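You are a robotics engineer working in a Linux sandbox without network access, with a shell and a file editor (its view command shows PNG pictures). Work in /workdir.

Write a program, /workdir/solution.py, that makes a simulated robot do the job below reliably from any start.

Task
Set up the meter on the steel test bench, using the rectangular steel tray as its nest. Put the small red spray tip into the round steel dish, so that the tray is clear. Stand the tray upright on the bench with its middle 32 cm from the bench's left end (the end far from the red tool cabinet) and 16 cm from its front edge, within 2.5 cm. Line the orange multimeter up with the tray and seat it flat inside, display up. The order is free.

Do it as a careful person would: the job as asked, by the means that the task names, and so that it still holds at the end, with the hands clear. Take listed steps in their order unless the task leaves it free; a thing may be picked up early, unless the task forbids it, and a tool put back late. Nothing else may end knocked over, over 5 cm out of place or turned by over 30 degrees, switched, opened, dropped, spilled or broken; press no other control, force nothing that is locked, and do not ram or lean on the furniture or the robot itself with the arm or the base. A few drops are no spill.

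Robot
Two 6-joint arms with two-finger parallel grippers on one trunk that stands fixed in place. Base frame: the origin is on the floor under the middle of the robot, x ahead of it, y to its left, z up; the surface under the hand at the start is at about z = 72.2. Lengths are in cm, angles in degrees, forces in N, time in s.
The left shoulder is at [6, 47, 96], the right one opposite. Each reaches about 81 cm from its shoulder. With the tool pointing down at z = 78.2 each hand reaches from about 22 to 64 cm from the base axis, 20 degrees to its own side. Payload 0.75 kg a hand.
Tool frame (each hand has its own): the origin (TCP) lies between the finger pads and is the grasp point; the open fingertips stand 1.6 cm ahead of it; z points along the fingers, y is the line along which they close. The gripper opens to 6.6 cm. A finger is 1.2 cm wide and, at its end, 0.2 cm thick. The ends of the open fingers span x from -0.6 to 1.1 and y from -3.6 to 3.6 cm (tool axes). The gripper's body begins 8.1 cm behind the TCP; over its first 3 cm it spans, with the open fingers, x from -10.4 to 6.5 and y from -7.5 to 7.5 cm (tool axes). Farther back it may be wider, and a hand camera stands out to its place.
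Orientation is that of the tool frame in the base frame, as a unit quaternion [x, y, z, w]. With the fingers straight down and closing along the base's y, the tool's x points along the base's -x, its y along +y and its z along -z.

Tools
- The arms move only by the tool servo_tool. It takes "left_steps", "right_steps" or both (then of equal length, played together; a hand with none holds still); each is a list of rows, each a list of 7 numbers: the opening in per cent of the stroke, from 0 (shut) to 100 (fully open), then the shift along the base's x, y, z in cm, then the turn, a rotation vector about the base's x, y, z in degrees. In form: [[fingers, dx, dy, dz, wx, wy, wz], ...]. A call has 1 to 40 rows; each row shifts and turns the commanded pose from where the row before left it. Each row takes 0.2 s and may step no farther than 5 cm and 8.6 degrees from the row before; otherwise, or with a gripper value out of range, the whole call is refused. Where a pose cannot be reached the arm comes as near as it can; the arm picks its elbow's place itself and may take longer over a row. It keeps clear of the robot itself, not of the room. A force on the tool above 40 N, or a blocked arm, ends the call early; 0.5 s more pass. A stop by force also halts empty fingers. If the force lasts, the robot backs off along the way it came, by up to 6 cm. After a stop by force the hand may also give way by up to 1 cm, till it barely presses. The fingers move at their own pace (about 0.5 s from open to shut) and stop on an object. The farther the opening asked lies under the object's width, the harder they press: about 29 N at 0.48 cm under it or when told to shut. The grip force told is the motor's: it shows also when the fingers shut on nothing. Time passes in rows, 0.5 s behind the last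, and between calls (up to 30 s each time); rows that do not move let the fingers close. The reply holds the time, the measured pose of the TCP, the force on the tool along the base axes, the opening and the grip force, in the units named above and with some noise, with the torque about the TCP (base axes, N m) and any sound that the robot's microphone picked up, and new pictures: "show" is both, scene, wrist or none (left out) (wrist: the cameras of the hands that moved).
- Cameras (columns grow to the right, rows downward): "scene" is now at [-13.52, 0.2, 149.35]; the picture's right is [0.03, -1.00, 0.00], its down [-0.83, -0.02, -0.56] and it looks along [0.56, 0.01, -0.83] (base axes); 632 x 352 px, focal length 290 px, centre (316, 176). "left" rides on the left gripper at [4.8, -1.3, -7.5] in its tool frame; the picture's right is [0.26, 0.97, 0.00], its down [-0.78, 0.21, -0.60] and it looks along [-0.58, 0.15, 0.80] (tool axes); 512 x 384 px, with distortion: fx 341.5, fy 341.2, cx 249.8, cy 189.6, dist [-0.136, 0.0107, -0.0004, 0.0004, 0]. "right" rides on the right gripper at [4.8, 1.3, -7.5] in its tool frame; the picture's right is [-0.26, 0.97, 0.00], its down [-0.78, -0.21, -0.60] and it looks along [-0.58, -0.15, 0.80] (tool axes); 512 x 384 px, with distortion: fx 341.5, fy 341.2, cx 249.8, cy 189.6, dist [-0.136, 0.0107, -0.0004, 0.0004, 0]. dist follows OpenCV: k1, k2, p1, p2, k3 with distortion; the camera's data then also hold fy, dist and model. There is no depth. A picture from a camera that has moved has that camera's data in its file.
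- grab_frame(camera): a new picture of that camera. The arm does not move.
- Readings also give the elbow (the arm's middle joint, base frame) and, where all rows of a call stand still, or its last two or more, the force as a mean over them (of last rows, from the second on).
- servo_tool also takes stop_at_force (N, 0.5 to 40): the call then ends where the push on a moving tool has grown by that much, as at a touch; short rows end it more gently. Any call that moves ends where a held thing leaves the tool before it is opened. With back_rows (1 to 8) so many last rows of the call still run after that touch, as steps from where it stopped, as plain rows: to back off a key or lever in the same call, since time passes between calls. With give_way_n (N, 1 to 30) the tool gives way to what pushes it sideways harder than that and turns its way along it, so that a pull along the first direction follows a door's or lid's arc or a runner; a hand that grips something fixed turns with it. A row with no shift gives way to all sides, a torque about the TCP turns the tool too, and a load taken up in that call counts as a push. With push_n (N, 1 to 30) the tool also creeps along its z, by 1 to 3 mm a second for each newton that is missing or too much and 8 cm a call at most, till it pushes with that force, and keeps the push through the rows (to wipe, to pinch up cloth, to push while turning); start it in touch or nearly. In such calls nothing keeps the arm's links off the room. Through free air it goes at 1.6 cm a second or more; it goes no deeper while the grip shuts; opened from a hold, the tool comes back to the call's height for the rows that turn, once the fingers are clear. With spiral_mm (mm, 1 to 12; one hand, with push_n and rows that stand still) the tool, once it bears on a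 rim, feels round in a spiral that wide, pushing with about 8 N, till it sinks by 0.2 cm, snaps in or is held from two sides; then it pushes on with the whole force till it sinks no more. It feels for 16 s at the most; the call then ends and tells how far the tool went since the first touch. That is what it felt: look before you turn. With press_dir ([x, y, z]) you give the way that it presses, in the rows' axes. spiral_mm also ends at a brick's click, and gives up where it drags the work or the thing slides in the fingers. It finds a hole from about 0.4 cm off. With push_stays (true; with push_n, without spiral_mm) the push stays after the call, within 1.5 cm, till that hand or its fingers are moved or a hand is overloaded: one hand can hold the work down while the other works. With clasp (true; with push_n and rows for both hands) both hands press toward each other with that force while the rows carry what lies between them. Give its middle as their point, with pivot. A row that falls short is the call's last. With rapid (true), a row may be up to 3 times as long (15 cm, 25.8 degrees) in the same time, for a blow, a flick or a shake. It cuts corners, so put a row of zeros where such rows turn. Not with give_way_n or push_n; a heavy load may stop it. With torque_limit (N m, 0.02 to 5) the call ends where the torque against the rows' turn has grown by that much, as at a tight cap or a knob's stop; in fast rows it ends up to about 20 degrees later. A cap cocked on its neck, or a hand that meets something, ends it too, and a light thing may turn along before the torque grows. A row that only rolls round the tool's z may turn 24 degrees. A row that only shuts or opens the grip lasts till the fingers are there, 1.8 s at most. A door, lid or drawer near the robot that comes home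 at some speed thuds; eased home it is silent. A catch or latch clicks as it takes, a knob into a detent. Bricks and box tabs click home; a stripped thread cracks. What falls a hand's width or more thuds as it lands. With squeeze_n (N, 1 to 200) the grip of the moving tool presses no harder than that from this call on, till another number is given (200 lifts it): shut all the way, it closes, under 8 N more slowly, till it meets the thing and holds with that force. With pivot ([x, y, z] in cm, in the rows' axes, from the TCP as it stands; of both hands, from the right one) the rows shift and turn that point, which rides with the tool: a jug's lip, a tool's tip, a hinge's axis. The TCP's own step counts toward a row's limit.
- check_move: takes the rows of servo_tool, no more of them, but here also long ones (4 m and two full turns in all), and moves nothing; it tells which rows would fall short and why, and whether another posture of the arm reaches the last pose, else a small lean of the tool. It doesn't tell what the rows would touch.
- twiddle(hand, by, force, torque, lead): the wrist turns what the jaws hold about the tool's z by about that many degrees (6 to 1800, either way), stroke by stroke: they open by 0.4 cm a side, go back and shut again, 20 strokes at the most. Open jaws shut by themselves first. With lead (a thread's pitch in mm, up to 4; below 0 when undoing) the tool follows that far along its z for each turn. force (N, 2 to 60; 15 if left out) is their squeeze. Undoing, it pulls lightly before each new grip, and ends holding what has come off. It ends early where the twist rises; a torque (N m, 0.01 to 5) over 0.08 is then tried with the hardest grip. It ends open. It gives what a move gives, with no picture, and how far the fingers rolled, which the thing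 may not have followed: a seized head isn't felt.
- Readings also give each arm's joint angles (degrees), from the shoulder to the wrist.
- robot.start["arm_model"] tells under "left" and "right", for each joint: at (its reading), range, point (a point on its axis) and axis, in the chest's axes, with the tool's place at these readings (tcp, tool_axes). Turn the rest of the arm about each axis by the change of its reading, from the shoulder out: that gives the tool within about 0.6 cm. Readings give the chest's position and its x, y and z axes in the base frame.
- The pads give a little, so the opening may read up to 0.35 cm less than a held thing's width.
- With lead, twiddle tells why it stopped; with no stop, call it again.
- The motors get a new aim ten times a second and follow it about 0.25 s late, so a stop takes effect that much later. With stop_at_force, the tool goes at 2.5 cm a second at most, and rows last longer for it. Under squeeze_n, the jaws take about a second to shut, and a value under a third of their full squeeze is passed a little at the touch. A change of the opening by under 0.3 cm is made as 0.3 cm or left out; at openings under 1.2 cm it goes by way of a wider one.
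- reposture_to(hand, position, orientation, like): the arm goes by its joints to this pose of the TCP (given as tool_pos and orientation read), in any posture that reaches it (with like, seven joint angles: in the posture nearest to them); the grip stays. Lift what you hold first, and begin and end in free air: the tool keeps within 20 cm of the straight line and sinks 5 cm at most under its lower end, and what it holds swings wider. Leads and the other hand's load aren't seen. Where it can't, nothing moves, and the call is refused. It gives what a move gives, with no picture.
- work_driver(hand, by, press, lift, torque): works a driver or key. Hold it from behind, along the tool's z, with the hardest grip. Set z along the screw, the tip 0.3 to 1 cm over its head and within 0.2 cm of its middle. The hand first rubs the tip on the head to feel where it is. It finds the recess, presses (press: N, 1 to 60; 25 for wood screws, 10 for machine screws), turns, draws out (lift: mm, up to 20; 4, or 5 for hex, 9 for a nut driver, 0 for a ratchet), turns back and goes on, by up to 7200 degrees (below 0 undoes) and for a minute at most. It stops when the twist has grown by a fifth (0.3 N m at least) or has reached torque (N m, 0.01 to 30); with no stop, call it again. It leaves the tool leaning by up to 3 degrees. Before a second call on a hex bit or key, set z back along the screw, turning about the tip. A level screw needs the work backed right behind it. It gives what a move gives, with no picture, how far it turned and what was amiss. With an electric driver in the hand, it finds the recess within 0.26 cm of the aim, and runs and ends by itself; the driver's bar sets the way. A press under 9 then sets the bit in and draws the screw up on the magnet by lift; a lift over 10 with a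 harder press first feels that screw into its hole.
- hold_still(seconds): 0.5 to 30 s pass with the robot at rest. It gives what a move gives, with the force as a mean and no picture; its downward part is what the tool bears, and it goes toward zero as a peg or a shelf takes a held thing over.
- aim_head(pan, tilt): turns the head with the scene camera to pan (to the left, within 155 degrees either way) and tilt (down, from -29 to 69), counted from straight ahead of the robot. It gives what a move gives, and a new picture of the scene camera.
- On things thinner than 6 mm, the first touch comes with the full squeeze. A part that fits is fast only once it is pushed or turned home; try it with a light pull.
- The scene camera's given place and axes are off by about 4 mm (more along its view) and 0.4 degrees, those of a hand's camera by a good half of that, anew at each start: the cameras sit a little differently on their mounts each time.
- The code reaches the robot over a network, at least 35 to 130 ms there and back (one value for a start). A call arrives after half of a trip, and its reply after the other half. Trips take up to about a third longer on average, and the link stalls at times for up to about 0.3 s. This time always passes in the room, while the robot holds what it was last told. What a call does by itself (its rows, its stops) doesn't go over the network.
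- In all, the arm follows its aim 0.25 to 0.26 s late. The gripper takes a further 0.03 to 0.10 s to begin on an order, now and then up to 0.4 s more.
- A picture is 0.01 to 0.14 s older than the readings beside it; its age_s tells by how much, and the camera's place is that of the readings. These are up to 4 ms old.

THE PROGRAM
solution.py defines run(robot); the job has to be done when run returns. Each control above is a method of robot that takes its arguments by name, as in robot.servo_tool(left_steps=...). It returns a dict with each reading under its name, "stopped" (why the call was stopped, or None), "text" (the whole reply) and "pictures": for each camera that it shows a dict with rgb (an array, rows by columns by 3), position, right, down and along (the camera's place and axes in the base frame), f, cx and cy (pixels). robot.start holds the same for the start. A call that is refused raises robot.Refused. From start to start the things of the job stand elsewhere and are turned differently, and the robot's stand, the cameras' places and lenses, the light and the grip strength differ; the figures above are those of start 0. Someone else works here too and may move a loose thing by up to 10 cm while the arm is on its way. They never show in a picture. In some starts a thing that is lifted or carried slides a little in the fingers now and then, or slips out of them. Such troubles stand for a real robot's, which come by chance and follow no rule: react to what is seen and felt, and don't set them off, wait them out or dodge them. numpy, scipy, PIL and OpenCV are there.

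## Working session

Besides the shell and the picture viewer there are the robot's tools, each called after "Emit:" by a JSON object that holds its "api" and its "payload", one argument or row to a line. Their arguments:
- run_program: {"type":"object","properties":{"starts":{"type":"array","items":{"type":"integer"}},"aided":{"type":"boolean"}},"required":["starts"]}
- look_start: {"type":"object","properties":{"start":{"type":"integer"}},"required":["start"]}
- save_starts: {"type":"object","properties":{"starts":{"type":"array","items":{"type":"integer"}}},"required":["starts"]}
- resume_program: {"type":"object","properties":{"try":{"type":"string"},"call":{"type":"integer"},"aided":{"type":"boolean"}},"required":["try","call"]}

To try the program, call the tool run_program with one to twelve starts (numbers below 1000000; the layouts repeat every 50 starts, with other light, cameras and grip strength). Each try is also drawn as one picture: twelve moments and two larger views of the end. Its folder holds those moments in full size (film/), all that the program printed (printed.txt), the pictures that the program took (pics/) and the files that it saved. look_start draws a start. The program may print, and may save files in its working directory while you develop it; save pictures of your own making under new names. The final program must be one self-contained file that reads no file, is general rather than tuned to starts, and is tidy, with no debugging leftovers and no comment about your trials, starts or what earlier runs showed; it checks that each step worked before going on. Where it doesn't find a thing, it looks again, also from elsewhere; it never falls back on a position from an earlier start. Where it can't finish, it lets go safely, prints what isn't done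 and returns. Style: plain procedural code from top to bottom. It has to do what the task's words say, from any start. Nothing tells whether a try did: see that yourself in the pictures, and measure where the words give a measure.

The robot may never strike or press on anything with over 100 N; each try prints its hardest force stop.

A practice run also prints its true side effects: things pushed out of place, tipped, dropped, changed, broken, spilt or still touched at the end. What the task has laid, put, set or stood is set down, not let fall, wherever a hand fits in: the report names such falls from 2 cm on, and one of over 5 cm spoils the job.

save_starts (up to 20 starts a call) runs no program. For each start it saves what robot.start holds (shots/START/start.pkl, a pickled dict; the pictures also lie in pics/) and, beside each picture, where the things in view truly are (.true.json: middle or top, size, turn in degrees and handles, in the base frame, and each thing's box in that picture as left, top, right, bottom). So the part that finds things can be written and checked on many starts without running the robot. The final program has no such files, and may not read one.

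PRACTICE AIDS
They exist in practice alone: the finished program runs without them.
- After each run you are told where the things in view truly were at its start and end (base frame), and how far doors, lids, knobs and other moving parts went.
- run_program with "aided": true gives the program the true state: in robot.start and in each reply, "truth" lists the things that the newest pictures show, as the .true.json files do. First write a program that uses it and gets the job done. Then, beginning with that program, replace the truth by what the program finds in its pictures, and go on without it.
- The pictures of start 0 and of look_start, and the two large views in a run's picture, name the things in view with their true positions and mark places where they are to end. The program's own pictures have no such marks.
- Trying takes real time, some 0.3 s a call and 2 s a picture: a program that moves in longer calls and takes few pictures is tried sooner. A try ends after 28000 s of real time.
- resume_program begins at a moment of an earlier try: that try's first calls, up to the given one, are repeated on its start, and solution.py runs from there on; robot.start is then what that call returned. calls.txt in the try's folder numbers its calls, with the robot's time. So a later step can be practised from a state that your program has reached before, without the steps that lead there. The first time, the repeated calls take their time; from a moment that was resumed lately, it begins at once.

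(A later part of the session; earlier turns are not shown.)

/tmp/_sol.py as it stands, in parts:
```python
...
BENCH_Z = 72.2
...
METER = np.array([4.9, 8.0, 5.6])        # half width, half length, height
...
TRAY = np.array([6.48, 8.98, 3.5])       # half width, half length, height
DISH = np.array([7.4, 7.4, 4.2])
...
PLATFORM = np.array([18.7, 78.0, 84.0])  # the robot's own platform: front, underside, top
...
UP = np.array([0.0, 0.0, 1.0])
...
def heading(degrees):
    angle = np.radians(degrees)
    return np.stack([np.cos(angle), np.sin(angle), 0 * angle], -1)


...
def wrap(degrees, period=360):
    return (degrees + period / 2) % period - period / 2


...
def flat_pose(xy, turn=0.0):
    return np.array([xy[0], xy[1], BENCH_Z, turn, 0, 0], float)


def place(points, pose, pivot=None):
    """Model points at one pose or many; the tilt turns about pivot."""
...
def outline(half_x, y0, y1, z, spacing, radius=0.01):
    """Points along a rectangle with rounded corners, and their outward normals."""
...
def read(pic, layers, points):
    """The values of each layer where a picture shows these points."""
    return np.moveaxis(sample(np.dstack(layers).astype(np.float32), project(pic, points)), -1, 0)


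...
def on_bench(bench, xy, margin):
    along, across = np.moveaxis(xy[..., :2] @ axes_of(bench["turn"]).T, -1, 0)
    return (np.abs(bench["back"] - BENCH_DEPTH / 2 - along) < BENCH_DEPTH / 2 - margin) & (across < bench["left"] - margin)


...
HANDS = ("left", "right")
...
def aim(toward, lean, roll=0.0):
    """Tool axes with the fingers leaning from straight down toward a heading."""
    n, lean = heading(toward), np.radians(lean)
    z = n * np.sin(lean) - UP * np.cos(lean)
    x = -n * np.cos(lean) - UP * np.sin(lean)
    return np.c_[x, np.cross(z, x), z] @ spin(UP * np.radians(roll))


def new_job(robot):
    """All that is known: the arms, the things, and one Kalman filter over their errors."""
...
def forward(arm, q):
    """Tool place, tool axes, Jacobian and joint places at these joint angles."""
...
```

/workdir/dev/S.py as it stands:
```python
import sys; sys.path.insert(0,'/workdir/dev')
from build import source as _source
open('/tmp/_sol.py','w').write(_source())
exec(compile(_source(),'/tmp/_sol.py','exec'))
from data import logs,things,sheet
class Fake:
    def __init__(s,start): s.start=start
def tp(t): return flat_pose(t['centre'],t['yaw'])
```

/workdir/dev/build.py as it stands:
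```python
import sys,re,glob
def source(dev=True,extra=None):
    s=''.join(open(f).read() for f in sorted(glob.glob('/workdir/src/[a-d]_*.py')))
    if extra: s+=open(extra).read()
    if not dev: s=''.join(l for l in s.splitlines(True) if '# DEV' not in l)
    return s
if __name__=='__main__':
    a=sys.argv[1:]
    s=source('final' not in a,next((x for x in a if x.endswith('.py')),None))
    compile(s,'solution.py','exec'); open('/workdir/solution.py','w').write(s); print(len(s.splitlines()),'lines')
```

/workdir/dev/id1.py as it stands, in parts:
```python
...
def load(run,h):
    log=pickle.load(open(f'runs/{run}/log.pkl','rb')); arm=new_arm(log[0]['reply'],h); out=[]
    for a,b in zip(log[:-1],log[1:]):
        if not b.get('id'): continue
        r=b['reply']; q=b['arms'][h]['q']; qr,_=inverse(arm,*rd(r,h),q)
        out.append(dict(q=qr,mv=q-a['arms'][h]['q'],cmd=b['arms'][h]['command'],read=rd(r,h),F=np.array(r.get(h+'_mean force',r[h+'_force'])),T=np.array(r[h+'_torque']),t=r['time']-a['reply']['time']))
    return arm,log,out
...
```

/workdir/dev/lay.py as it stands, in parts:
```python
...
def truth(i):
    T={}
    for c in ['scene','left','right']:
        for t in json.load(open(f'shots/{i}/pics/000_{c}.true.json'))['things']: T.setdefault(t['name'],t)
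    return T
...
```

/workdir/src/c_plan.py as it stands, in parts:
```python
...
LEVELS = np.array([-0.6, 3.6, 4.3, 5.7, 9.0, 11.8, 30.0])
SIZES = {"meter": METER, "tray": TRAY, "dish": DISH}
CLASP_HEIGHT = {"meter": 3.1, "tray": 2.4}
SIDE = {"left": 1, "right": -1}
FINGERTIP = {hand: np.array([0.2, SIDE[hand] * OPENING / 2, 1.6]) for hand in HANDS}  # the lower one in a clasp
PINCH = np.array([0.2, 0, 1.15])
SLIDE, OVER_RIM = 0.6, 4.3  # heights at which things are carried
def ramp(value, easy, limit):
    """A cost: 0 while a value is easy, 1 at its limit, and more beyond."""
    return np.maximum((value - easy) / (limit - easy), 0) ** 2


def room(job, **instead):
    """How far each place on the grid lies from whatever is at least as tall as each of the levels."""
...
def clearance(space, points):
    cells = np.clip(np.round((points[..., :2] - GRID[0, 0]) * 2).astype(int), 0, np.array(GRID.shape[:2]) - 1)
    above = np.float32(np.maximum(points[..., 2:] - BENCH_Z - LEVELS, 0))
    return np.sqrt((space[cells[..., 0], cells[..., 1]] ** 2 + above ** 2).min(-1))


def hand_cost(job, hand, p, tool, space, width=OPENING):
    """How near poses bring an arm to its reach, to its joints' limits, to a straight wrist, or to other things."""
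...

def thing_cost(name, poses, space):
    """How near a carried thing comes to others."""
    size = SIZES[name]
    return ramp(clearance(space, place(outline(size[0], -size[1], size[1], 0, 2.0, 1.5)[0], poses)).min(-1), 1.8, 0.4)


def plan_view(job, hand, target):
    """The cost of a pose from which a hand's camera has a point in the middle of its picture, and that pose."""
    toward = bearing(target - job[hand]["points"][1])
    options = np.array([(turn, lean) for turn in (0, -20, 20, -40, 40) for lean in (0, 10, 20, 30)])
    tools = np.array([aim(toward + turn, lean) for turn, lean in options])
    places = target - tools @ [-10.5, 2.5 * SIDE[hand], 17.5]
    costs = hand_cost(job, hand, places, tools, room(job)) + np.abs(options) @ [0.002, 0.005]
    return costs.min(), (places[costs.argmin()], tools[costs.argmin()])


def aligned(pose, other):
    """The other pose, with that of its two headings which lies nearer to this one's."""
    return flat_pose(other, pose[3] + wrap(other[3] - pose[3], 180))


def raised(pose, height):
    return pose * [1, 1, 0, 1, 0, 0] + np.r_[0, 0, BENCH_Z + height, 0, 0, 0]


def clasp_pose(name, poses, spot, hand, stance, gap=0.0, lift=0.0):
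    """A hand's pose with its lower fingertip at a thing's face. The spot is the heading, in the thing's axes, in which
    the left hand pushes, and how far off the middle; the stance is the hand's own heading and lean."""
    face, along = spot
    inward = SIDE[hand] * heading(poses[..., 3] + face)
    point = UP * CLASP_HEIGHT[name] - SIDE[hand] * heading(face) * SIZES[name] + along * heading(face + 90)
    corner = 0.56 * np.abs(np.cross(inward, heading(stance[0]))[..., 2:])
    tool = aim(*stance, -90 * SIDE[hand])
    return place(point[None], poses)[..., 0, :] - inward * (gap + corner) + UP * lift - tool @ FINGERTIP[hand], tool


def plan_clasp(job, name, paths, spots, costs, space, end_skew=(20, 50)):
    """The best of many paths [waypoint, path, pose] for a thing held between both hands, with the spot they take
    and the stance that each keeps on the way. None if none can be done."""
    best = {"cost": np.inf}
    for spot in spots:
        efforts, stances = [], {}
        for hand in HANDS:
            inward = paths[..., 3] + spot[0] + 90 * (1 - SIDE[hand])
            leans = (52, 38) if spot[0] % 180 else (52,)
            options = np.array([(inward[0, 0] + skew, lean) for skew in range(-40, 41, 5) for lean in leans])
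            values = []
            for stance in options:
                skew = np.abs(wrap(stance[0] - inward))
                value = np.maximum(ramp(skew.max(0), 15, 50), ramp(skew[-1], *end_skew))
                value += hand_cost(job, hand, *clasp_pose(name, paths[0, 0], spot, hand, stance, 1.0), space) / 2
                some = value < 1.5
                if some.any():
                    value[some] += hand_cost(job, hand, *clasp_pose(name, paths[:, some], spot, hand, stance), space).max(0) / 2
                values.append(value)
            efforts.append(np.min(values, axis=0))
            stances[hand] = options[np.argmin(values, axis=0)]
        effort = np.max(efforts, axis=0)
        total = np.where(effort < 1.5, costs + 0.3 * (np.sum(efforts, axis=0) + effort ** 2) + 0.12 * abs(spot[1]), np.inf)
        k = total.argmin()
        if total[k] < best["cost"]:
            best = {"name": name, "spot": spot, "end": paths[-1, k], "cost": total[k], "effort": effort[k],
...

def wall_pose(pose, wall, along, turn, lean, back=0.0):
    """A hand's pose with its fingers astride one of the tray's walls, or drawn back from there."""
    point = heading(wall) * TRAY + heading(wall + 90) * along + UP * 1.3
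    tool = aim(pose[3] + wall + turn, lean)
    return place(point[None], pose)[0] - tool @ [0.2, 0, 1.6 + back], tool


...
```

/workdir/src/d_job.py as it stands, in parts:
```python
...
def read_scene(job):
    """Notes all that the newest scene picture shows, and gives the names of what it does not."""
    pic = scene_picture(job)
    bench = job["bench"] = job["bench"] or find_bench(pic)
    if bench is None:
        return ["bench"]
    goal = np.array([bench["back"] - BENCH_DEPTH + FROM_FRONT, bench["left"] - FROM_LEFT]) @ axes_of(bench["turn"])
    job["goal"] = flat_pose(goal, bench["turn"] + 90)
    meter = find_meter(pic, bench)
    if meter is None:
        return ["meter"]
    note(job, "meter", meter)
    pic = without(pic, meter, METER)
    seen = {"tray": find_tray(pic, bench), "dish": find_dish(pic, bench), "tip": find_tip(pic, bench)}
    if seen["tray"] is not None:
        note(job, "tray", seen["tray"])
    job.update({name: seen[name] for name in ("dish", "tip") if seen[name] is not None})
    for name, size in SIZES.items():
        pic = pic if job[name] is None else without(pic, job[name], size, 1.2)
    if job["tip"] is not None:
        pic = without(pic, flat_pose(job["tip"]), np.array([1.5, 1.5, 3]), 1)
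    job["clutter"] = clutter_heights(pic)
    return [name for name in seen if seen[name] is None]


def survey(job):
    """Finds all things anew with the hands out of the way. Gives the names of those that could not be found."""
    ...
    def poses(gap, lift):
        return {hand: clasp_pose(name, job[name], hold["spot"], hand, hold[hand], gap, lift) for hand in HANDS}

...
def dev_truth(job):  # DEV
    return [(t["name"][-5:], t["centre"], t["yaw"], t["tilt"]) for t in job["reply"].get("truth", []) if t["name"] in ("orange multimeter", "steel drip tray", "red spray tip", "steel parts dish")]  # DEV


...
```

```bash
cd /workdir; cp -r src src_v1; cat > dev/x4.py <<'E'
from x1 import *
for run,idx in (('017_start13',list(range(27,39))+list(range(43,54))+list(range(59,82))),('017_start26',list(range(22,33))+list(range(38,46)))):
    log=pickle.load(open('runs/%s/log.pkl'%run,'rb'))
    for i in idx:
        e=log[i]; r=e['reply']; j=e['job']
        print(i,*[('%s F%s push%s slack%s bias%s far %.0f'%(h[0],np.round(r[h+'_force']).astype(int),j[h]['push'].round().astype(int),j[h]['slack'].round().astype(int),j[h]['bias'][[1,2,4]].round(1),norm(forward(j[h],j[h]['q'])[3][4]-j[h]['points'][1]))) for h in HANDS])
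E
python3 dev/x4.py | cut -c1-230
```

```text
27 l F[ 3 -4  5] push[0 0 0] slack[-1  1  1  1 -1 -1] bias[-0.1 -0.1 -0.1] far 46 r F[3 1 6] push[0 0 0] slack[-1  1  1  1 -1 -1] bias[ 0.  -0.1 -0.2] far 28
28 l F[-8 12  7] push[0 0 0] slack[ 1  1 -1  1 -1 -1] bias[-0.1  0.  -0.3] far 47 r F[-7 -6  8] push[0 0 0] slack[ 1  1 -1  1 -1 -1] bias[-0.2  0.  -0.1] far 29
29 l F[-7 13  7] push[0 0 0] slack[ 1  1 -1  1 -1 -1] bias[-0.2  0.2 -0.3] far 47 r F[-8 -6  7] push[0 0 0] slack[ 1  1 -1  1  0 -1] bias[-0.3  0.1 -0.1] far 29
30 l F[-11  28  13] push[-1 -5  0] slack[ 1  1 -1 -1 -1  1] bias[-0.3  0.2 -0.4] far 48 r F[-13 -19  13] push[1 5 0] slack[ 1  1 -1  1 -1 -1] bias[-0.2  0.2 -0. ] far 30
31 l F[ 13   0 -13] push[ -2 -11   2] slack[ 1 -1  1 -1 -1  1] bias[-0.3  0.2 -0.4] far 48 r F[ -2 -16 -15] push[ 2 11  2] slack[ 0 -1  0 -1 -1  1] bias[-0.2  0.2 -0. ] far 30
32 l F[ 14  -5 -14] push[  0 -11   2] slack[ 1 -1  1  1 -1 -1] bias[-0.1  0.5 -0.4] far 47 r F[-11 -16   6] push[ 0 11  2] slack[-1  1 -1 -1  1  1] bias[-0.3  0.4  0.2] far 30
33 l F[  9  -4 -10] push[  0 -11   2] slack[-1 -1  1 -1  1  1] bias[ 0.   0.4 -0.2] far 47 r F[ 12  -8 -14] push[ 0 11  2] slack[ 1 -1  1 -1 -1  1] bias[-0.1  0.4 -0. ] far 30
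34 l F[-3 18  5] push[  0 -11   2] slack[ 0  1  1 -1 -1  1] bias[ 0.2  0.4 -0.6] far 47 r F[ -1 -11 -12] push[ 0 11  2] slack[-1 -1 -1 -1  1  1] bias[-0.1  0.2  0.1] far 30
35 l F[-5 22  5] push[  0 -11   2] slack[ 1  1 -1  1 -1 -1] bias[ 0.3  0.4 -0.6] far 47 r F[ -6 -19   6] push[ 0 11  2] slack[ 1  1 -1  1 -1 -1] bias[-0.1  0.1 -0.2] far 30
36 l F[-8 27 11] push[  0 -11   0] slack[ 0  1 -1  1  0 -1] bias[ 0.2  0.3 -0.6] far 47 r F[-10 -18   9] push[ 0 11  0] slack[-1  1 -1  1  1 -1] bias[-0.1  0.2 -0. ] far 31
37 l F[  9 -16 -12] push[0 0 0] slack[-1 -1  1  1  1 -1] bias[0. 0. 0.] far 47 r F[  7   6 -12] push[0 0 0] slack[-1 -1  1 -1  1 -1] bias[0. 0. 0.] far 30
38 l F[  8 -15  -8] push[0 0 0] slack[-1 -1  1 -1  1  1] bias[0. 0. 0.] far 45 r F[ 10   6 -10] push[0 0 0] slack[-1 -1  1 -1  1  1] bias[0. 0. 0.] far 29
43 l F[-7 14  8] push[0 0 0] slack[ 1  1 -1  1 -1 -1] bias[-0.1  0.1 -0.2] far 47 r F[-7 -4  7] push[0 0 0] slack[ 1  1 -1  1  0 -1] bias[-0.2 -0.   0.1] far 29
44 l F[-8 12  7] push[0 0 0] slack[ 1  1 -1  1 -1 -1] bias[-0.3  0.2 -0.5] far 47 r F[-7 -4  8] push[0 0 0] slack[ 1  1 -1  1  0 -1] bias[-0.3  0.   0. ] far 29
45 l F[-10  24  10] push[ 0 -5  0] slack[ 1  1 -1 -1 -1  1] bias[-0.4  0.3 -0.4] far 48 r F[ -8 -15   9] push[0 5 0] slack[ 1  1 -1  1 -1  1] bias[-0.4  0.2 -0.1] far 30
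46 l F[ 1 12 -7] push[  0 -11   2] slack[ 1 -1 -1 -1  1  1] bias[-0.4  0.3 -0.4] far 48 r F[ 11  -9 -19] push[ 0 11  2] slack[ 1 -1  1 -1 -1  1] bias[-0.4  0.2 -0.1] far 29
47 l F[-6 26  6] push[  0 -11   2] slack[ 1  1 -1 -1  1  1] bias[ 0.4  0.3 -0.5] far 48 r F[  7 -12 -14] push[ 0 11  2] slack[ 1 -1  1  1  1 -1] bias[-0.6  0.2  0. ] far 29
48 l F[ 13  -2 -14] push[  0 -11   2] slack[ 1 -1  1 -1 -1  1] bias[ 0.1  0.3 -0.7] far 48 r F[  9 -10 -15] push[ 0 11  2] slack[ 1 -1  1 -1 -1  1] bias[-0.5  0.1 -0.2] far 29
49 l F[  2  10 -12] push[  0 -11   2] slack[ 1 -1  0 -1  1  1] bias[ 0.   0.3 -0.7] far 48 r F[  7  -6 -14] push[ 0 11  2] slack[-1 -1  1 -1 -1  1] bias[-0.2  0.2  0. ] far 29
50 l F[-10  26   3] push[  0 -11   2] slack[-1  1 -1  1  1 -1] bias[ 0.2  0.2 -0.6] far 48 r F[ -3 -11   1] push[ 0 11  2] slack[-1  1  0 -1  0 -1] bias[-0.1  0.1  0.1] far 29
51 l F[-8 27  7] push[ -1 -11   2] slack[ 0  1 -1  1  0 -1] bias[ 0.3  0.3 -0.5] far 48 r F[ -9 -20   8] push[ 1 11  2] slack[ 0  1 -1  1  1 -1] bias[0.  0.1 0. ] far 29
52 l F[ 0 22 12] push[  0 -11   0] slack[ 1  1  0  1 -1 -1] bias[ 0.1  0.3 -0.5] far 48 r F[-13 -28  20] push[ 0 11  0] slack[ 1  1 -1  1  1 -1] bias[ 0.   0.2 -0.3] far 29
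53 l F[ 10 -15 -10] push[0 0 0] slack[-1 -1  1  1  1 -1] bias[0. 0. 0.] far 47 r F[  7   5 -11] push[0 0 0] slack[-1 -1  1 -1  1 -1] bias[0. 0. 0.] far 29
59 l F[-8 13  6] push[0 0 0] slack[ 1  1 -1  1 -1 -1] bias[-0.1  0.1 -0.2] far 47 r F[-7 -4  8] push[0 0 0] slack[ 1  1 -1  1  0 -1] bias[0.  0.1 0. ] far 29
60 l F[-8 13  7] push[0 0 0] slack[ 1  1 -1  1 -1 -1] bias[-0.2  0.4 -0.6] far 47 r F[-7 -4  9] push[0 0 0] slack[ 1  1 -1  1  1 -1] bias[-0.1  0.2  0.1] far 29
61 l F[-9 24 12] push[ 0 -5  0] slack[ 1  1 -1 -1 -1  1] bias[-0.2  0.3 -0.5] far 48 r F[ -5 -14   9] push[0 5 0] slack[ 1  1 -1  1 -1  1] bias[-0.2  0.3 -0. ] far 30
62 l F[  6  12 -10] push[ -1 -11   2] slack[ 1 -1 -1 -1 -1  1] bias[-0.2  0.3 -0.5] far 48 r F[  8 -10 -17] push[ 1 11  2] slack[ 1 -1  1 -1 -1  1] bias[-0.2  0.3 -0. ] far 29
63 l F[ 14  -4 -12] push[  0 -11   2] slack[ 1 -1  1  1 -1 -1] bias[-0.1  0.4 -0.4] far 48 r F[ -7 -17   5] push[ 0 11  2] slack[-1  1 -1  0  0 -1] bias[-0.2  0.2  0.1] far 30
64 l F[ 12  -3 -13] push[  0 -11   2] slack[ 0 -1  1 -1  1  1] bias[ 0.2  0.5 -0.3] far 48 r F[ 10  -9 -14] push[ 0 11  2] slack[ 1 -1  1 -1 -1  1] bias[-0.1  0.1 -0.1] far 29
65 l F[ 14  -4 -13] push[  0 -11   2] slack[-1 -1  1  1  1 -1] bias[ 0.1  0.5 -0.4] far 45 r F[ -9 -23   6] push[ 0 11  2] slack[ 1  1 -1  1 -1  1] bias[-0.1  0.1  0. ] far 32
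66 l F[ 12  -2 -12] push[  0 -11   2] slack[-1 -1  1  1  1 -1] bias[-0.   0.5 -0.5] far 43 r F[-11 -24   5] push[ 0 11  2] slack[ 1  1 -1 -1 -1  1] bias[-0.   0.3  0.1] far 34
67 l F[ 13  -2 -11] push[  0 -11   2] slack[-1 -1  1  1  1 -1] bias[ 0.   0.6 -0.5] far 41 r F[-10 -23   3] push[ 0 11  2] slack[ 1  1 -1 -1 -1  1] bias[-0.1  0.3 -0. ] far 37
68 l F[ 13   0 -12] push[  0 -11   2] slack[-1 -1  1 -1  1 -1] bias[ 0.1  0.5 -0.6] far 40 r F[-10 -25   5] push[ 0 11  2] slack[ 1  1 -1 -1 -1  1] bias[ 0.1  0.4 -0. ] far 40
69 l F[ 12   1 -11] push[  0 -11   2] slack[-1 -1  1 -1  1 -1] bias[-0.   0.6 -0.6] far 38 r F[-11 -26   3] push[ 0 11  2] slack[ 1  1 -1 -1 -1  1] bias[ 0.1  0.4 -0.1] far 43
70 l F[ 12   2 -12] push[  0 -11   2] slack[-1 -1  1 -1  1 -1] bias[ 0.   0.5 -0.5] far 37 r F[-11 -26   5] push[ 0 11  2] slack[ 1  1 -1 -1 -1  1] bias[ 0.1  0.5 -0.2] far 46
71 l F[ 12   3 -13] push[  0 -11   2] slack[-1 -1  1 -1  1 -1] bias[-0.   0.5 -0.6] far 36 r F[-11 -26   4] push[ 0 11  2] slack[ 1  1 -1 -1 -1  1] bias[ 0.1  0.5 -0.2] far 48
72 l F[-10  22   6] push[ -1 -11   2] slack[ 1  1 -1  1 -1  1] bias[-0.2  0.4 -0.7] far 37 r F[ 12   4 -14] push[ 1 11  2] slack[-1 -1  1  1  1 -1] bias[ 0.3  0.4 -0.2] far 45
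73 l F[-10  23   4] push[ -1 -11   2] slack[ 1  1 -1  1 -1  1] bias[-0.1  0.3 -0.5] far 38 r F[ 13   2 -13] push[ 1 11  2] slack[-1 -1  1  1  1 -1] bias[ 0.1  0.3 -0.3] far 42
74 l F[-10  24   5] push[ -1 -11   2] slack[ 1  1 -1  1 -1  1] bias[-0.1  0.3 -0.4] far 40 r F[ 12   0 -13] push[ 1 11  2] slack[-1 -1  1  1  1 -1] bias[ 0.1  0.2 -0.5] far 40
75 l F[-10  25   5] push[ -1 -11   2] slack[ 1  1 -1  1 -1  1] bias[-0.1  0.5 -0.5] far 41 r F[ 11  -1 -13] push[ 1 11  2] slack[-1 -1  1  1  1 -1] bias[ 0.   0.2 -0.5] far 37
76 l F[-10  28   5] push[ -1 -11   2] slack[ 1  1 -1 -1 -1  1] bias[ 0.   0.5 -0.5] far 43 r F[ 11  -1 -12] push[ 1 11  2] slack[-1 -1  1  1  1 -1] bias[ 0.1  0.2 -0.5] far 34
77 l F[-9 29  5] push[ -1 -11   2] slack[ 1  1 -1 -1 -1  1] bias[-0.   0.5 -0.4] far 45 r F[ 10  -3 -14] push[ 1 11  2] slack[-1 -1  1  0  1 -1] bias[ 0.   0.3 -0.6] far 32
78 l F[-8 29  5] push[  0 -11   2] slack[ 1  1 -1 -1 -1  1] bias[ 0.   0.4 -0.3] far 47 r F[ 10  -5 -14] push[ 0 11  2] slack[-1 -1  1 -1  1 -1] bias[-0.   0.3 -0.7] far 29
79 l F[-5 24  7] push[  0 -11   2] slack[ 1  1 -1  1 -1 -1] bias[ 0.   0.4 -0.4] far 48 r F[-10 -22   6] push[ 0 11  2] slack[ 0  1 -1  1  1 -1] bias[-0.   0.3 -0.6] far 29
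80 l F[-12  31  15] push[  0 -11   0] slack[-1  1 -1  1 -1 -1] bias[ 0.1  0.6 -0.3] far 48 r F[ -8 -22  13] push[ 0 11  0] slack[ 1  1 -1  1  1 -1] bias[-0.2  0.3 -0.7] far 30
81 l F[ 10 -15 -10] push[0 0 0] slack[-1 -1  1  1  1 -1] bias[0. 0. 0.] far 47 r F[  7   6 -12] push[0 0 0] slack[-1 -1  1 -1  1 -1] bias[0. 0. 0.] far 29
22 l F[ 1 -5  4] push[0 0 0] slack[ 0  1  1 -1 -1  1] bias[ 0.1 -0.7  0.6] far 50 r F[5 1 6] push[0 0 0] slack[-1  1  1  1 -1 -1] bias[-0.  -0.1 -0.1] far 37
23 l F[-6 19  6] push[0 0 0] slack[ 1  1 -1 -1 -1  1] bias[ 0.1 -0.6  0.6] far 51 r F[-11  -5   6] push[0 0 0] slack[ 1  1 -1  1 -1 -1] bias[-0.1 -0.  -0.1] far 37
24 l F[-6 18  7] push[0 0 0] slack[ 1  1 -1  1 -1  1] bias[-0.  -0.4  0.3] far 52 r F[-12  -5   6] push[0 0 0] slack[ 1  1 -1  1 -1 -1] bias[-0.2 -0.1 -0.2] far 37
25 l F[-12  34   8] push[ 0 -5  0] slack[ 1  1 -1  1  1 -1] bias[-0.2 -0.2  0.2] far 53 r F[-12 -15   4] push[0 5 0] slack[ 1  1 -1  1  0  1] bias[-0.1 -0.4  0. ] far 37
26 l F[ 12 -23 -15] push[  1 -11   2] slack[ 0 -1  1  1  0  1] bias[-0.2 -0.2  0.2] far 53 r F[ -2 -14 -11] push[-1 11  2] slack[ 1 -1 -1 -1  1  1] bias[-0.1 -0.4  0. ] far 38
27 l F[  9 -23 -19] push[  3 -11   2] slack[ 1 -1  1 -1 -1  1] bias[-0.4 -0.3  0.3] far 52 r F[-10 -16   2] push[-3 11  2] slack[ 0  1 -1 -1  1  1] bias[-0.1 -0.3 -0. ] far 40
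28 l F[  7 -25 -21] push[  5 -10   2] slack[ 1 -1  1 -1  1  1] bias[-0.7 -0.1  0.7] far 52 r F[ -9 -15   2] push[-5 10  2] slack[ 1  1 -1 -1  1  1] bias[ 0.1 -0.2 -0.1] far 42
29 l F[-11  24  -4] push[ 7 -9  2] slack[ 1  1 -1  1  1  1] bias[-0.9 -0.2  0.7] far 52 r F[ -8 -16   2] push[-7  9  2] slack[ 1  1 -1 -1  1  1] bias[ 0.1 -0.3 -0.1] far 44
30 l F[  2 -12   0] push[ 8 -7  2] slack[ 1  1 -1  1  1 -1] bias[-0.7 -0.1  0.4] far 53 r F[15  3 -3] push[-8  7  2] slack[ 1  1 -1 -1  1  1] bias[ 0.1 -0.4 -0.2] far 46
31 l F[  7 -20  -7] push[0 0 0] slack[ 1 -1  1 -1 -1  1] bias[0. 0. 0.] far 52 r F[-13  -3   1] push[0 0 0] slack[-1  1 -1 -1  1 -1] bias[0. 0. 0.] far 46
32 l F[  8 -20  -7] push[0 0 0] slack[ 1 -1  1  1  1 -1] bias[0. 0. 0.] far 50 r F[ -4   0 -10] push[0 0 0] slack[-1 -1 -1 -1  1  1] bias[0. 0. 0.] far 47
38 l F[-6 19  7] push[0 0 0] slack[ 0  1 -1 -1 -1  1] bias[-0.1 -0.6  0.5] far 52 r F[-1 -2  6] push[0 0 0] slack[ 1  1  0  1 -1 -1] bias[ 0.6 -0.5  0. ] far 49
39 l F[-12  21  10] push[ 4 -4  0] slack[-1  1 -1  1  1 -1] bias[-0.2 -0.7  0.5] far 53 r F[26  0 -6] push[-4  4  0] slack[ 1 -1  1  1 -1  1] bias[ 0.6 -0.7  0.1] far 49
40 l F[ -1 -27 -16] push[ 8 -8  2] slack[-1 -1  1  1 -1 -1] bias[-0.2 -0.7  0.5] far 53 r F[  6 -14 -10] push[-8  8  2] slack[ 1 -1 -1 -1  1  1] bias[ 0.6 -0.7  0.1] far 49
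41 l F[-18  34   4] push[ 9 -6  2] slack[ 1  1 -1  1  1  1] bias[-0.4 -0.7  0.7] far 54 r F[ -6 -18   0] push[-9  6  2] slack[ 1  1 -1  0  1  1] bias[ 0.5 -0.8  0. ] far 51
42 l F[-20  33   4] push[10 -4  2] slack[ 1  1 -1  1  1 -1] bias[ 0.  -0.6  0.5] far 54 r F[ -6 -16   2] push[-10   4   2] slack[ 1  1 -1  1  1  1] bias[ 0.6 -0.9  0. ] far 53
43 l F[-20  32   3] push[11 -2  2] slack[ 1  1 -1  1  1 -1] bias[ 0.2 -0.8  0.7] far 56 r F[ -8 -15   1] push[-11   2   2] slack[ 1  1 -1 -1  1  1] bias[ 0.8 -1.1  0.1] far 55
44 l F[-11  -2   8] push[11 -2  0] slack[ 1  1  1 -1 -1  1] bias[ 0.3 -0.7  0.4] far 56 r F[ -3 -14   8] push[-11   2   0] slack[ 1  1 -1 -1 -1  1] bias[ 0.8 -1.3  0.2] far 55
45 l F[  8 -28  -8] push[0 0 0] slack[ 1 -1  1 -1 -1  1] bias[0. 0. 0.] far 55 r F[-7 -4  4] push[0 0 0] slack[-1  1 -1 -1  1  1] bias[0. 0. 0.] far 55
```

```bash
cd /workdir; cat dev/lay.py; cat dev/w3.py; python3 - <<'E'
import sys; sys.path.insert(0,'dev')
from lay import truth
import numpy as np
for i in range(30):
    T=truth(i); g=np.array(T['the steel test bench']['top'][:2])-5
    m=T.get('orange multimeter')
    d=np.hypot(g[0]-6,g[1]-5+47); dl=np.hypot(g[0]-6,g[1]+5-47)
    print(i,g.round(1),'R %.1f L %.1f'%(np.hypot(d-17.5,5),np.hypot(dl-17.5,5)),m and (m['centre'][:2],m['yaw']))
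E
```

```text
import json,numpy as np
def truth(i):
    T={}
    for c in ['scene','left','right']:
        for t in json.load(open(f'shots/{i}/pics/000_{c}.true.json'))['things']: T.setdefault(t['name'],t)
    return T
if __name__=='__main__':
  for i in range(30):
    T=truth(i); b=np.array(T['the steel test bench']['top'][:2])-5
    f=lambda n:'(%5.1f %5.1f %4.0f)'%(*(np.array(T[n]['centre'][:2])-b),T[n]['yaw']) if n in T else '(       -        )'
    print('%2d'%i,b,'meter',f('orange multimeter'),'tray',f('steel drip tray'),'dish',f('steel parts dish'),'gun',f('black spray gun'),'nip',f('brass hose nipple'),'un',f('brass hose union'),'filt',f('black filter housing'))
  for n,t in truth(0).items(): print(n,t)
from S import *
import io,contextlib
from lay import truth
def setup(log):
    T=things(log); job=new_job(Fake(log[0]['reply'])); take(job,log[2]['reply'])
    pic=scene_picture(job)
    job['meter'],job['tray'],job['dish']=(tp(T[n]) for n in ('orange multimeter','steel drip tray','steel parts dish'))
    p2=without(without(without(pic,job['meter'],METER,1.5),job['tray'],TRAY,1.5),job['dish'],DISH,1)
    job['clutter']=clutter_heights(p2); job['bench']=find_bench(pic)
    job['goal']=flat_pose(np.array(T['the steel test bench']['top'][:2])-5,90); job['tip']=job['tray'][:2].copy()
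    job['stage']=np.array([max(job['goal'][0]-6,31),job['goal'][1]-19])
    return job
def st(p): return ' '.join('%d/%d'%(wrap(p[h][0]),p[h][1]) for h in HANDS)
def solve(job,verbose=True):
    out=[]
    for n in range(5):
        t0=time.process_time()
        s=plan_seat(job,job['goal'])
        if s and s['effort']<0.7: out.append('seat %.2f %s'%(s['effort'],st(s))); return out,True
        p=plan_staging(job)
        if not p:
            out.append('NONE (seat %s)'%(s and round(s['effort'],2))); return out,False
        job['meter']=raised(p['end'],0)
        out.append('f%s e%.2f %s ->%s %.1fs'%((p['spot'][0]%180,p['spot'][1]),p['effort'],st(p),np.r_[job['meter'][:2],job['meter'][3]%180].round(),time.process_time()-t0))
    return out,False
if __name__=='__main__':
  for i,log in logs():
    job=setup(log); print(i,job['goal'][:2],np.r_[job['meter'][:2],job['meter'][3]%180],*solve(job)[0],sep=' | ')
    job['meter']=job['meter']; plan_tray(job,aligned(job['tray'],job['goal'])); job['tray']=job['goal']; job['tip']=job['goal'][:2]; plan_tip(job,at_height(job['tip'],0.4))
0 [32. 10.] R 40.9 L 24.3 ([27.4, -6.4], 5.0)
1 [47.  5.] R 45.1 L 38.1 ([38.0, -13.0], 77.0)
2 [32. 10.] R 40.9 L 24.3 ([28.1, -8.9], 38.0)
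3 [37. 10.] R 43.3 L 27.5 ([38.1, -18.4], -27.0)
4 [37.  5.] R 39.1 L 31.2 ([31.6, -19.6], 150.0)
5 [37.  5.] R 39.1 L 31.2 ([31.2, -22.1], -180.0)
6 [32.  5.] R 36.6 L 28.2 ([31.6, -20.8], -36.0)
7 [37. 15.] R 47.6 L 24.1 ([30.4, -3.6], 16.0)
8 [37.  5.] R 39.1 L 31.2 ([29.0, -13.1], 91.0)
9 [42.  5.] R 42.0 L 34.5 ([33.7, -18.1], -53.0)
10 [32. 10.] R 40.9 L 24.3 ([40.3, -8.0], -90.0)
11 [37.  5.] R 39.1 L 31.2 ([29.5, -17.2], 154.0)
12 [37.  5.] R 39.1 L 31.2 ([31.3, -26.7], -158.0)
13 [37. 10.] R 43.3 L 27.5 ([31.0, -12.3], 78.0)
14 [37. 10.] R 43.3 L 27.5 ([30.3, -13.5], -150.0)
15 [37. 10.] R 43.3 L 27.5 ([30.2, -10.9], 67.0)
16 [37. 10.] R 43.3 L 27.5 ([32.2, -8.9], 12.0)
17 [32.  5.] R 36.6 L 28.2 ([28.2, -13.2], -176.0)
18 [42.  5.] R 42.0 L 34.5 ([34.4, -15.3], -89.0)
19 [37.  5.] R 39.1 L 31.2 ([32.7, -17.3], -164.0)
20 [37.  5.] R 39.1 L 31.2 ([30.7, -9.9], -88.0)
21 [37.  5.] R 39.1 L 31.2 ([27.5, -21.0], 94.0)
22 [37. 15.] R 47.6 L 24.1 ([31.6, -9.9], -133.0)
23 [37. 10.] R 43.3 L 27.5 ([32.2, -11.9], -128.0)
24 [42.  5.] R 42.0 L 34.5 ([37.9, -9.9], 88.0)
25 [37. 10.] R 43.3 L 27.5 ([30.4, -5.3], 84.0)
26 [37.  5.] R 39.1 L 31.2 ([33.2, -18.1], 3.0)
27 [37. 10.] R 43.3 L 27.5 ([31.0, -15.5], -113.0)
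28 [42.  5.] R 42.0 L 34.5 ([35.8, -16.1], 173.0)
29 [37.  5.] R 39.1 L 31.2 ([35.7, -13.7], -159.0)
```

```bash
cd /workdir; python3 - <<'E'
s=open('src/c_plan.py').read()
s=s.replace('''SIZES = {"meter": METER, "tray": TRAY, "dish": DISH}
CLASP_HEIGHT = {"meter": 3.1, "tray": 2.4}
''','''CLASP_HEIGHT, CLASP_LEAN = 3.1, 52
GYRATION = 7.0  # how far out from its middle the meter rubs on the bench
''')
a=s.index('def thing_cost('); b=s.index('def plan_view(')
s=s[:a]+'''def crowding(path, space):
    """How near the meter comes to other things along paths [waypoint, path, pose], beyond how near it lies at first."""
    gaps = clearance(space, place(outline(METER[0], -METER[1], METER[1], 0, 2.0, 1.5)[0], path)).min(-1)
    return ramp(gaps[1:] + np.maximum(1.2 - gaps[0], 0), 2.2, 0.8).max(0)


'''+s[b:]
a=s.index('def aligned('); b=s.index('def wall_pose(')
s=s[:a]+'''def raised(pose, height):
    return pose * [1, 1, 0, 1, 0, 0] + np.r_[0, 0, BENCH_Z + height, 0, 0, 0]


def aligned(pose, other):
    """The other pose, with that of its two headings which lies nearer to this one's."""
    return raised(other + np.round((pose - other) / 180) * [0, 0, 0, 180, 0, 0], 0)


def turned(pose, other):
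    """This pose, lined up with the other where it lies."""
    return pose * [1, 1, 0, 0, 0, 0] + aligned(pose, other) * [0, 0, 1, 1, 0, 0]


def clasp_pose(pose, hand, toward, gap=0.0, lift=0.0):
    """The pose of a hand that heads this way with its lower fingertip at the middle of the meter's long side."""
    outward = heading(pose[..., 3]) * SIDE[hand] * np.sign(heading(pose[..., 3])[..., 1:2])
    point = outward * (METER[0] + gap + 0.56 * np.abs(np.cross(outward, heading(toward))[..., 2:])) + UP * CLASP_HEIGHT
    point = point + np.cross(np.radians(pose[..., [4, 5, 3]]) * [1, 1, 0], point)
    tool = aim(toward, CLASP_LEAN, -90 * SIDE[hand])
    return pose[..., :3] + point + UP * lift - tool @ FINGERTIP[hand], tool


def plan_carry(job, starts, end, space):
    """For poses of the meter: the effort of turning it there between both hands, lifting it and carrying it to an
    end pose, and the heading that each hand best keeps on the way."""
    ends, ready = aligned(starts, end), turned(starts, end)
    path = np.vstack([np.linspace(starts, raised(ready, SLIDE), 3),
                      np.linspace(raised(ready, OVER_RIM), raised(ends, OVER_RIM), 4), [raised(ends, 1.4)]])
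    effort, towards = crowding(path[:3], space), {}
    for hand in HANDS:
        options = wrap(end[3] - 90, 180) - 90 * SIDE[hand] + np.arange(-15, 16, 5)
        costs = [(hand_cost(job, hand, *clasp_pose(starts, hand, toward, 1.0), space)
                  + hand_cost(job, hand, *clasp_pose(path, hand, toward), space).max(0)) / 2
                 + ramp(np.abs(wrap(toward - starts[:, 3], 180)), 8, 35) + ramp(abs(wrap(toward - end[3], 180)), 0, 30)
                 for toward in options]
        effort, towards[hand] = np.maximum(effort, np.min(costs, axis=0)), options[np.argmin(costs, axis=0)]
    return effort, towards


def seat_effort(job, starts):
    """How hard it is to seat the meter from these poses, once the tray is in its place."""
    return plan_carry(job, starts, job["goal"], room(job, meter=None, tip=None, tray=job["goal"]))[0]


def staging_place(job):
    """Where the meter is best taken from: beside the tray's place, within easy reach of both hands."""
    return flat_pose([max(job["goal"][0] - 5, PLATFORM[0] + 13), job["goal"][1] - 19], job["goal"][3])


def staging_cost(job, poses):
    return (np.tanh(seat_effort(job, poses)) + np.abs(wrap(poses[:, 3] - job["goal"][3], 180)) / 30
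            + norm(poses[:, :2] - staging_place(job)[:2], axis=1) / 15)


def push_path(meter, pushes):
    """How the meter slides and turns ahead of a fingertip, and where that fingertip goes, from just short of it.
    Each push is the heading of a side, how far from its middle, how slanted and how long."""
    side, along, slant, length = pushes.T
    half = np.where(side % 180, METER[1], METER[0])
    travel = np.linspace(0, length, 5)
    turn = -travel * (half * np.sin(np.radians(slant)) - along * np.cos(np.radians(slant))) / GYRATION ** 2
    path = np.tile(raised(meter, 0), turn.shape + (1,))
    path[..., :3] -= (travel * np.sinc(turn / 2 / np.pi))[..., None] * heading(meter[3] + side + slant + np.degrees(turn) / 2)
    path[..., 3] += np.degrees(turn)
    outward = heading(path[..., 3] + side)
    finger = path[..., :3] + outward * (half + 0.8)[:, None] + np.cross(UP, outward) * along[:, None] + 1.4 * UP
    return path, np.vstack([finger[:1] + 1.5 * outward[:1], finger])


def push_options(job, meter):
    """The pushes that can be made on a meter at this pose: for each its cost, where it ends, the hand and its axes."""
    space = room(job, meter=None)
    pushes = np.array([(side, along * (2.7 if side % 180 else 5.8), slant, length) for side in range(0, 360, 90)
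                       for along in (-1, -0.5, 0, 0.5, 1) for slant in (-20, 0, 20) for length in (2.5, 5, 7.5)])
    path, finger = push_path(meter, pushes)
    stances = [(hand, turn, lean) for hand in HANDS for turn in (0, -40, 40, -80, 80) for lean in (0, 20)]
    tools = np.array([[aim(meter[3] + side + 180 + turn, lean) for side in range(0, 360, 90)] for _, turn, lean in stances])
    tools = tools[:, pushes[:, 0].astype(int) // 90]
    costs = np.array([hand_cost(job, hand, (finger - tool @ SHUT_TIP)[[0, 2, 5]], tool, space, 0).max(0) + abs(turn) / 400
                      for (hand, turn, _), tool in zip(stances, tools)])
    risks = np.maximum(costs.min(0), crowding(path, space)) + ~on_bench(job["bench"], path[-1], 6)
    return [{"cost": 0.5 * risks[k] + 0.003 * abs(pushes[k, 2]), "end": path[-1, k], "push": pushes[k],
             "hand": stances[best][0], "tool": tools[best, k]} for k, best in enumerate(costs.argmin(0)) if risks[k] < 1]


def plan_push(job, meter, depth):
    """The first of the best few pushes that bring the meter nearer to being seated, and the cost after them."""
    options = push_options(job, meter)
    if not options:
        return None, np.inf
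    costs = staging_cost(job, np.array([option["end"] for option in options])) + [option["cost"] for option in options]
    if depth > 1:
        for k in np.argsort(costs)[:6]:
            costs[k] = min(costs[k], 0.3 * costs[k] + 0.7 * (plan_push(job, options[k]["end"], depth - 1)[1] + options[k]["cost"] + 0.2))
    return options[costs.argmin()], costs.min()


'''+s[b:]
s=s.replace('PINCH = np.array([0.2, 0, 1.15])','PINCH, SHUT_TIP = np.array([0.2, 0, 1.15]), np.array([0.2, 0, 1.6])')
open('src/c_plan.py','w').write(s)
s=open('src/d_job.py').read()
s=s.replace('for name, size in SIZES.items():','for name, size in (("meter", METER), ("tray", TRAY), ("dish", DISH)):')
open('src/d_job.py','w').write(s)
E
cat > dev/ex10.py <<'E'
def work(robot):
    job = new_job(robot)
    print(survey(job), {k: job[k] for k in ("goal", "meter", "tray", "dish", "tip")}, dev_truth(job))
    pickle.dump({k: v for k, v in job.items() if k != "robot"}, open("job.pkl", "wb"))
E
python3 dev/build.py dev/ex10.py
```

```text
1293 lines
```

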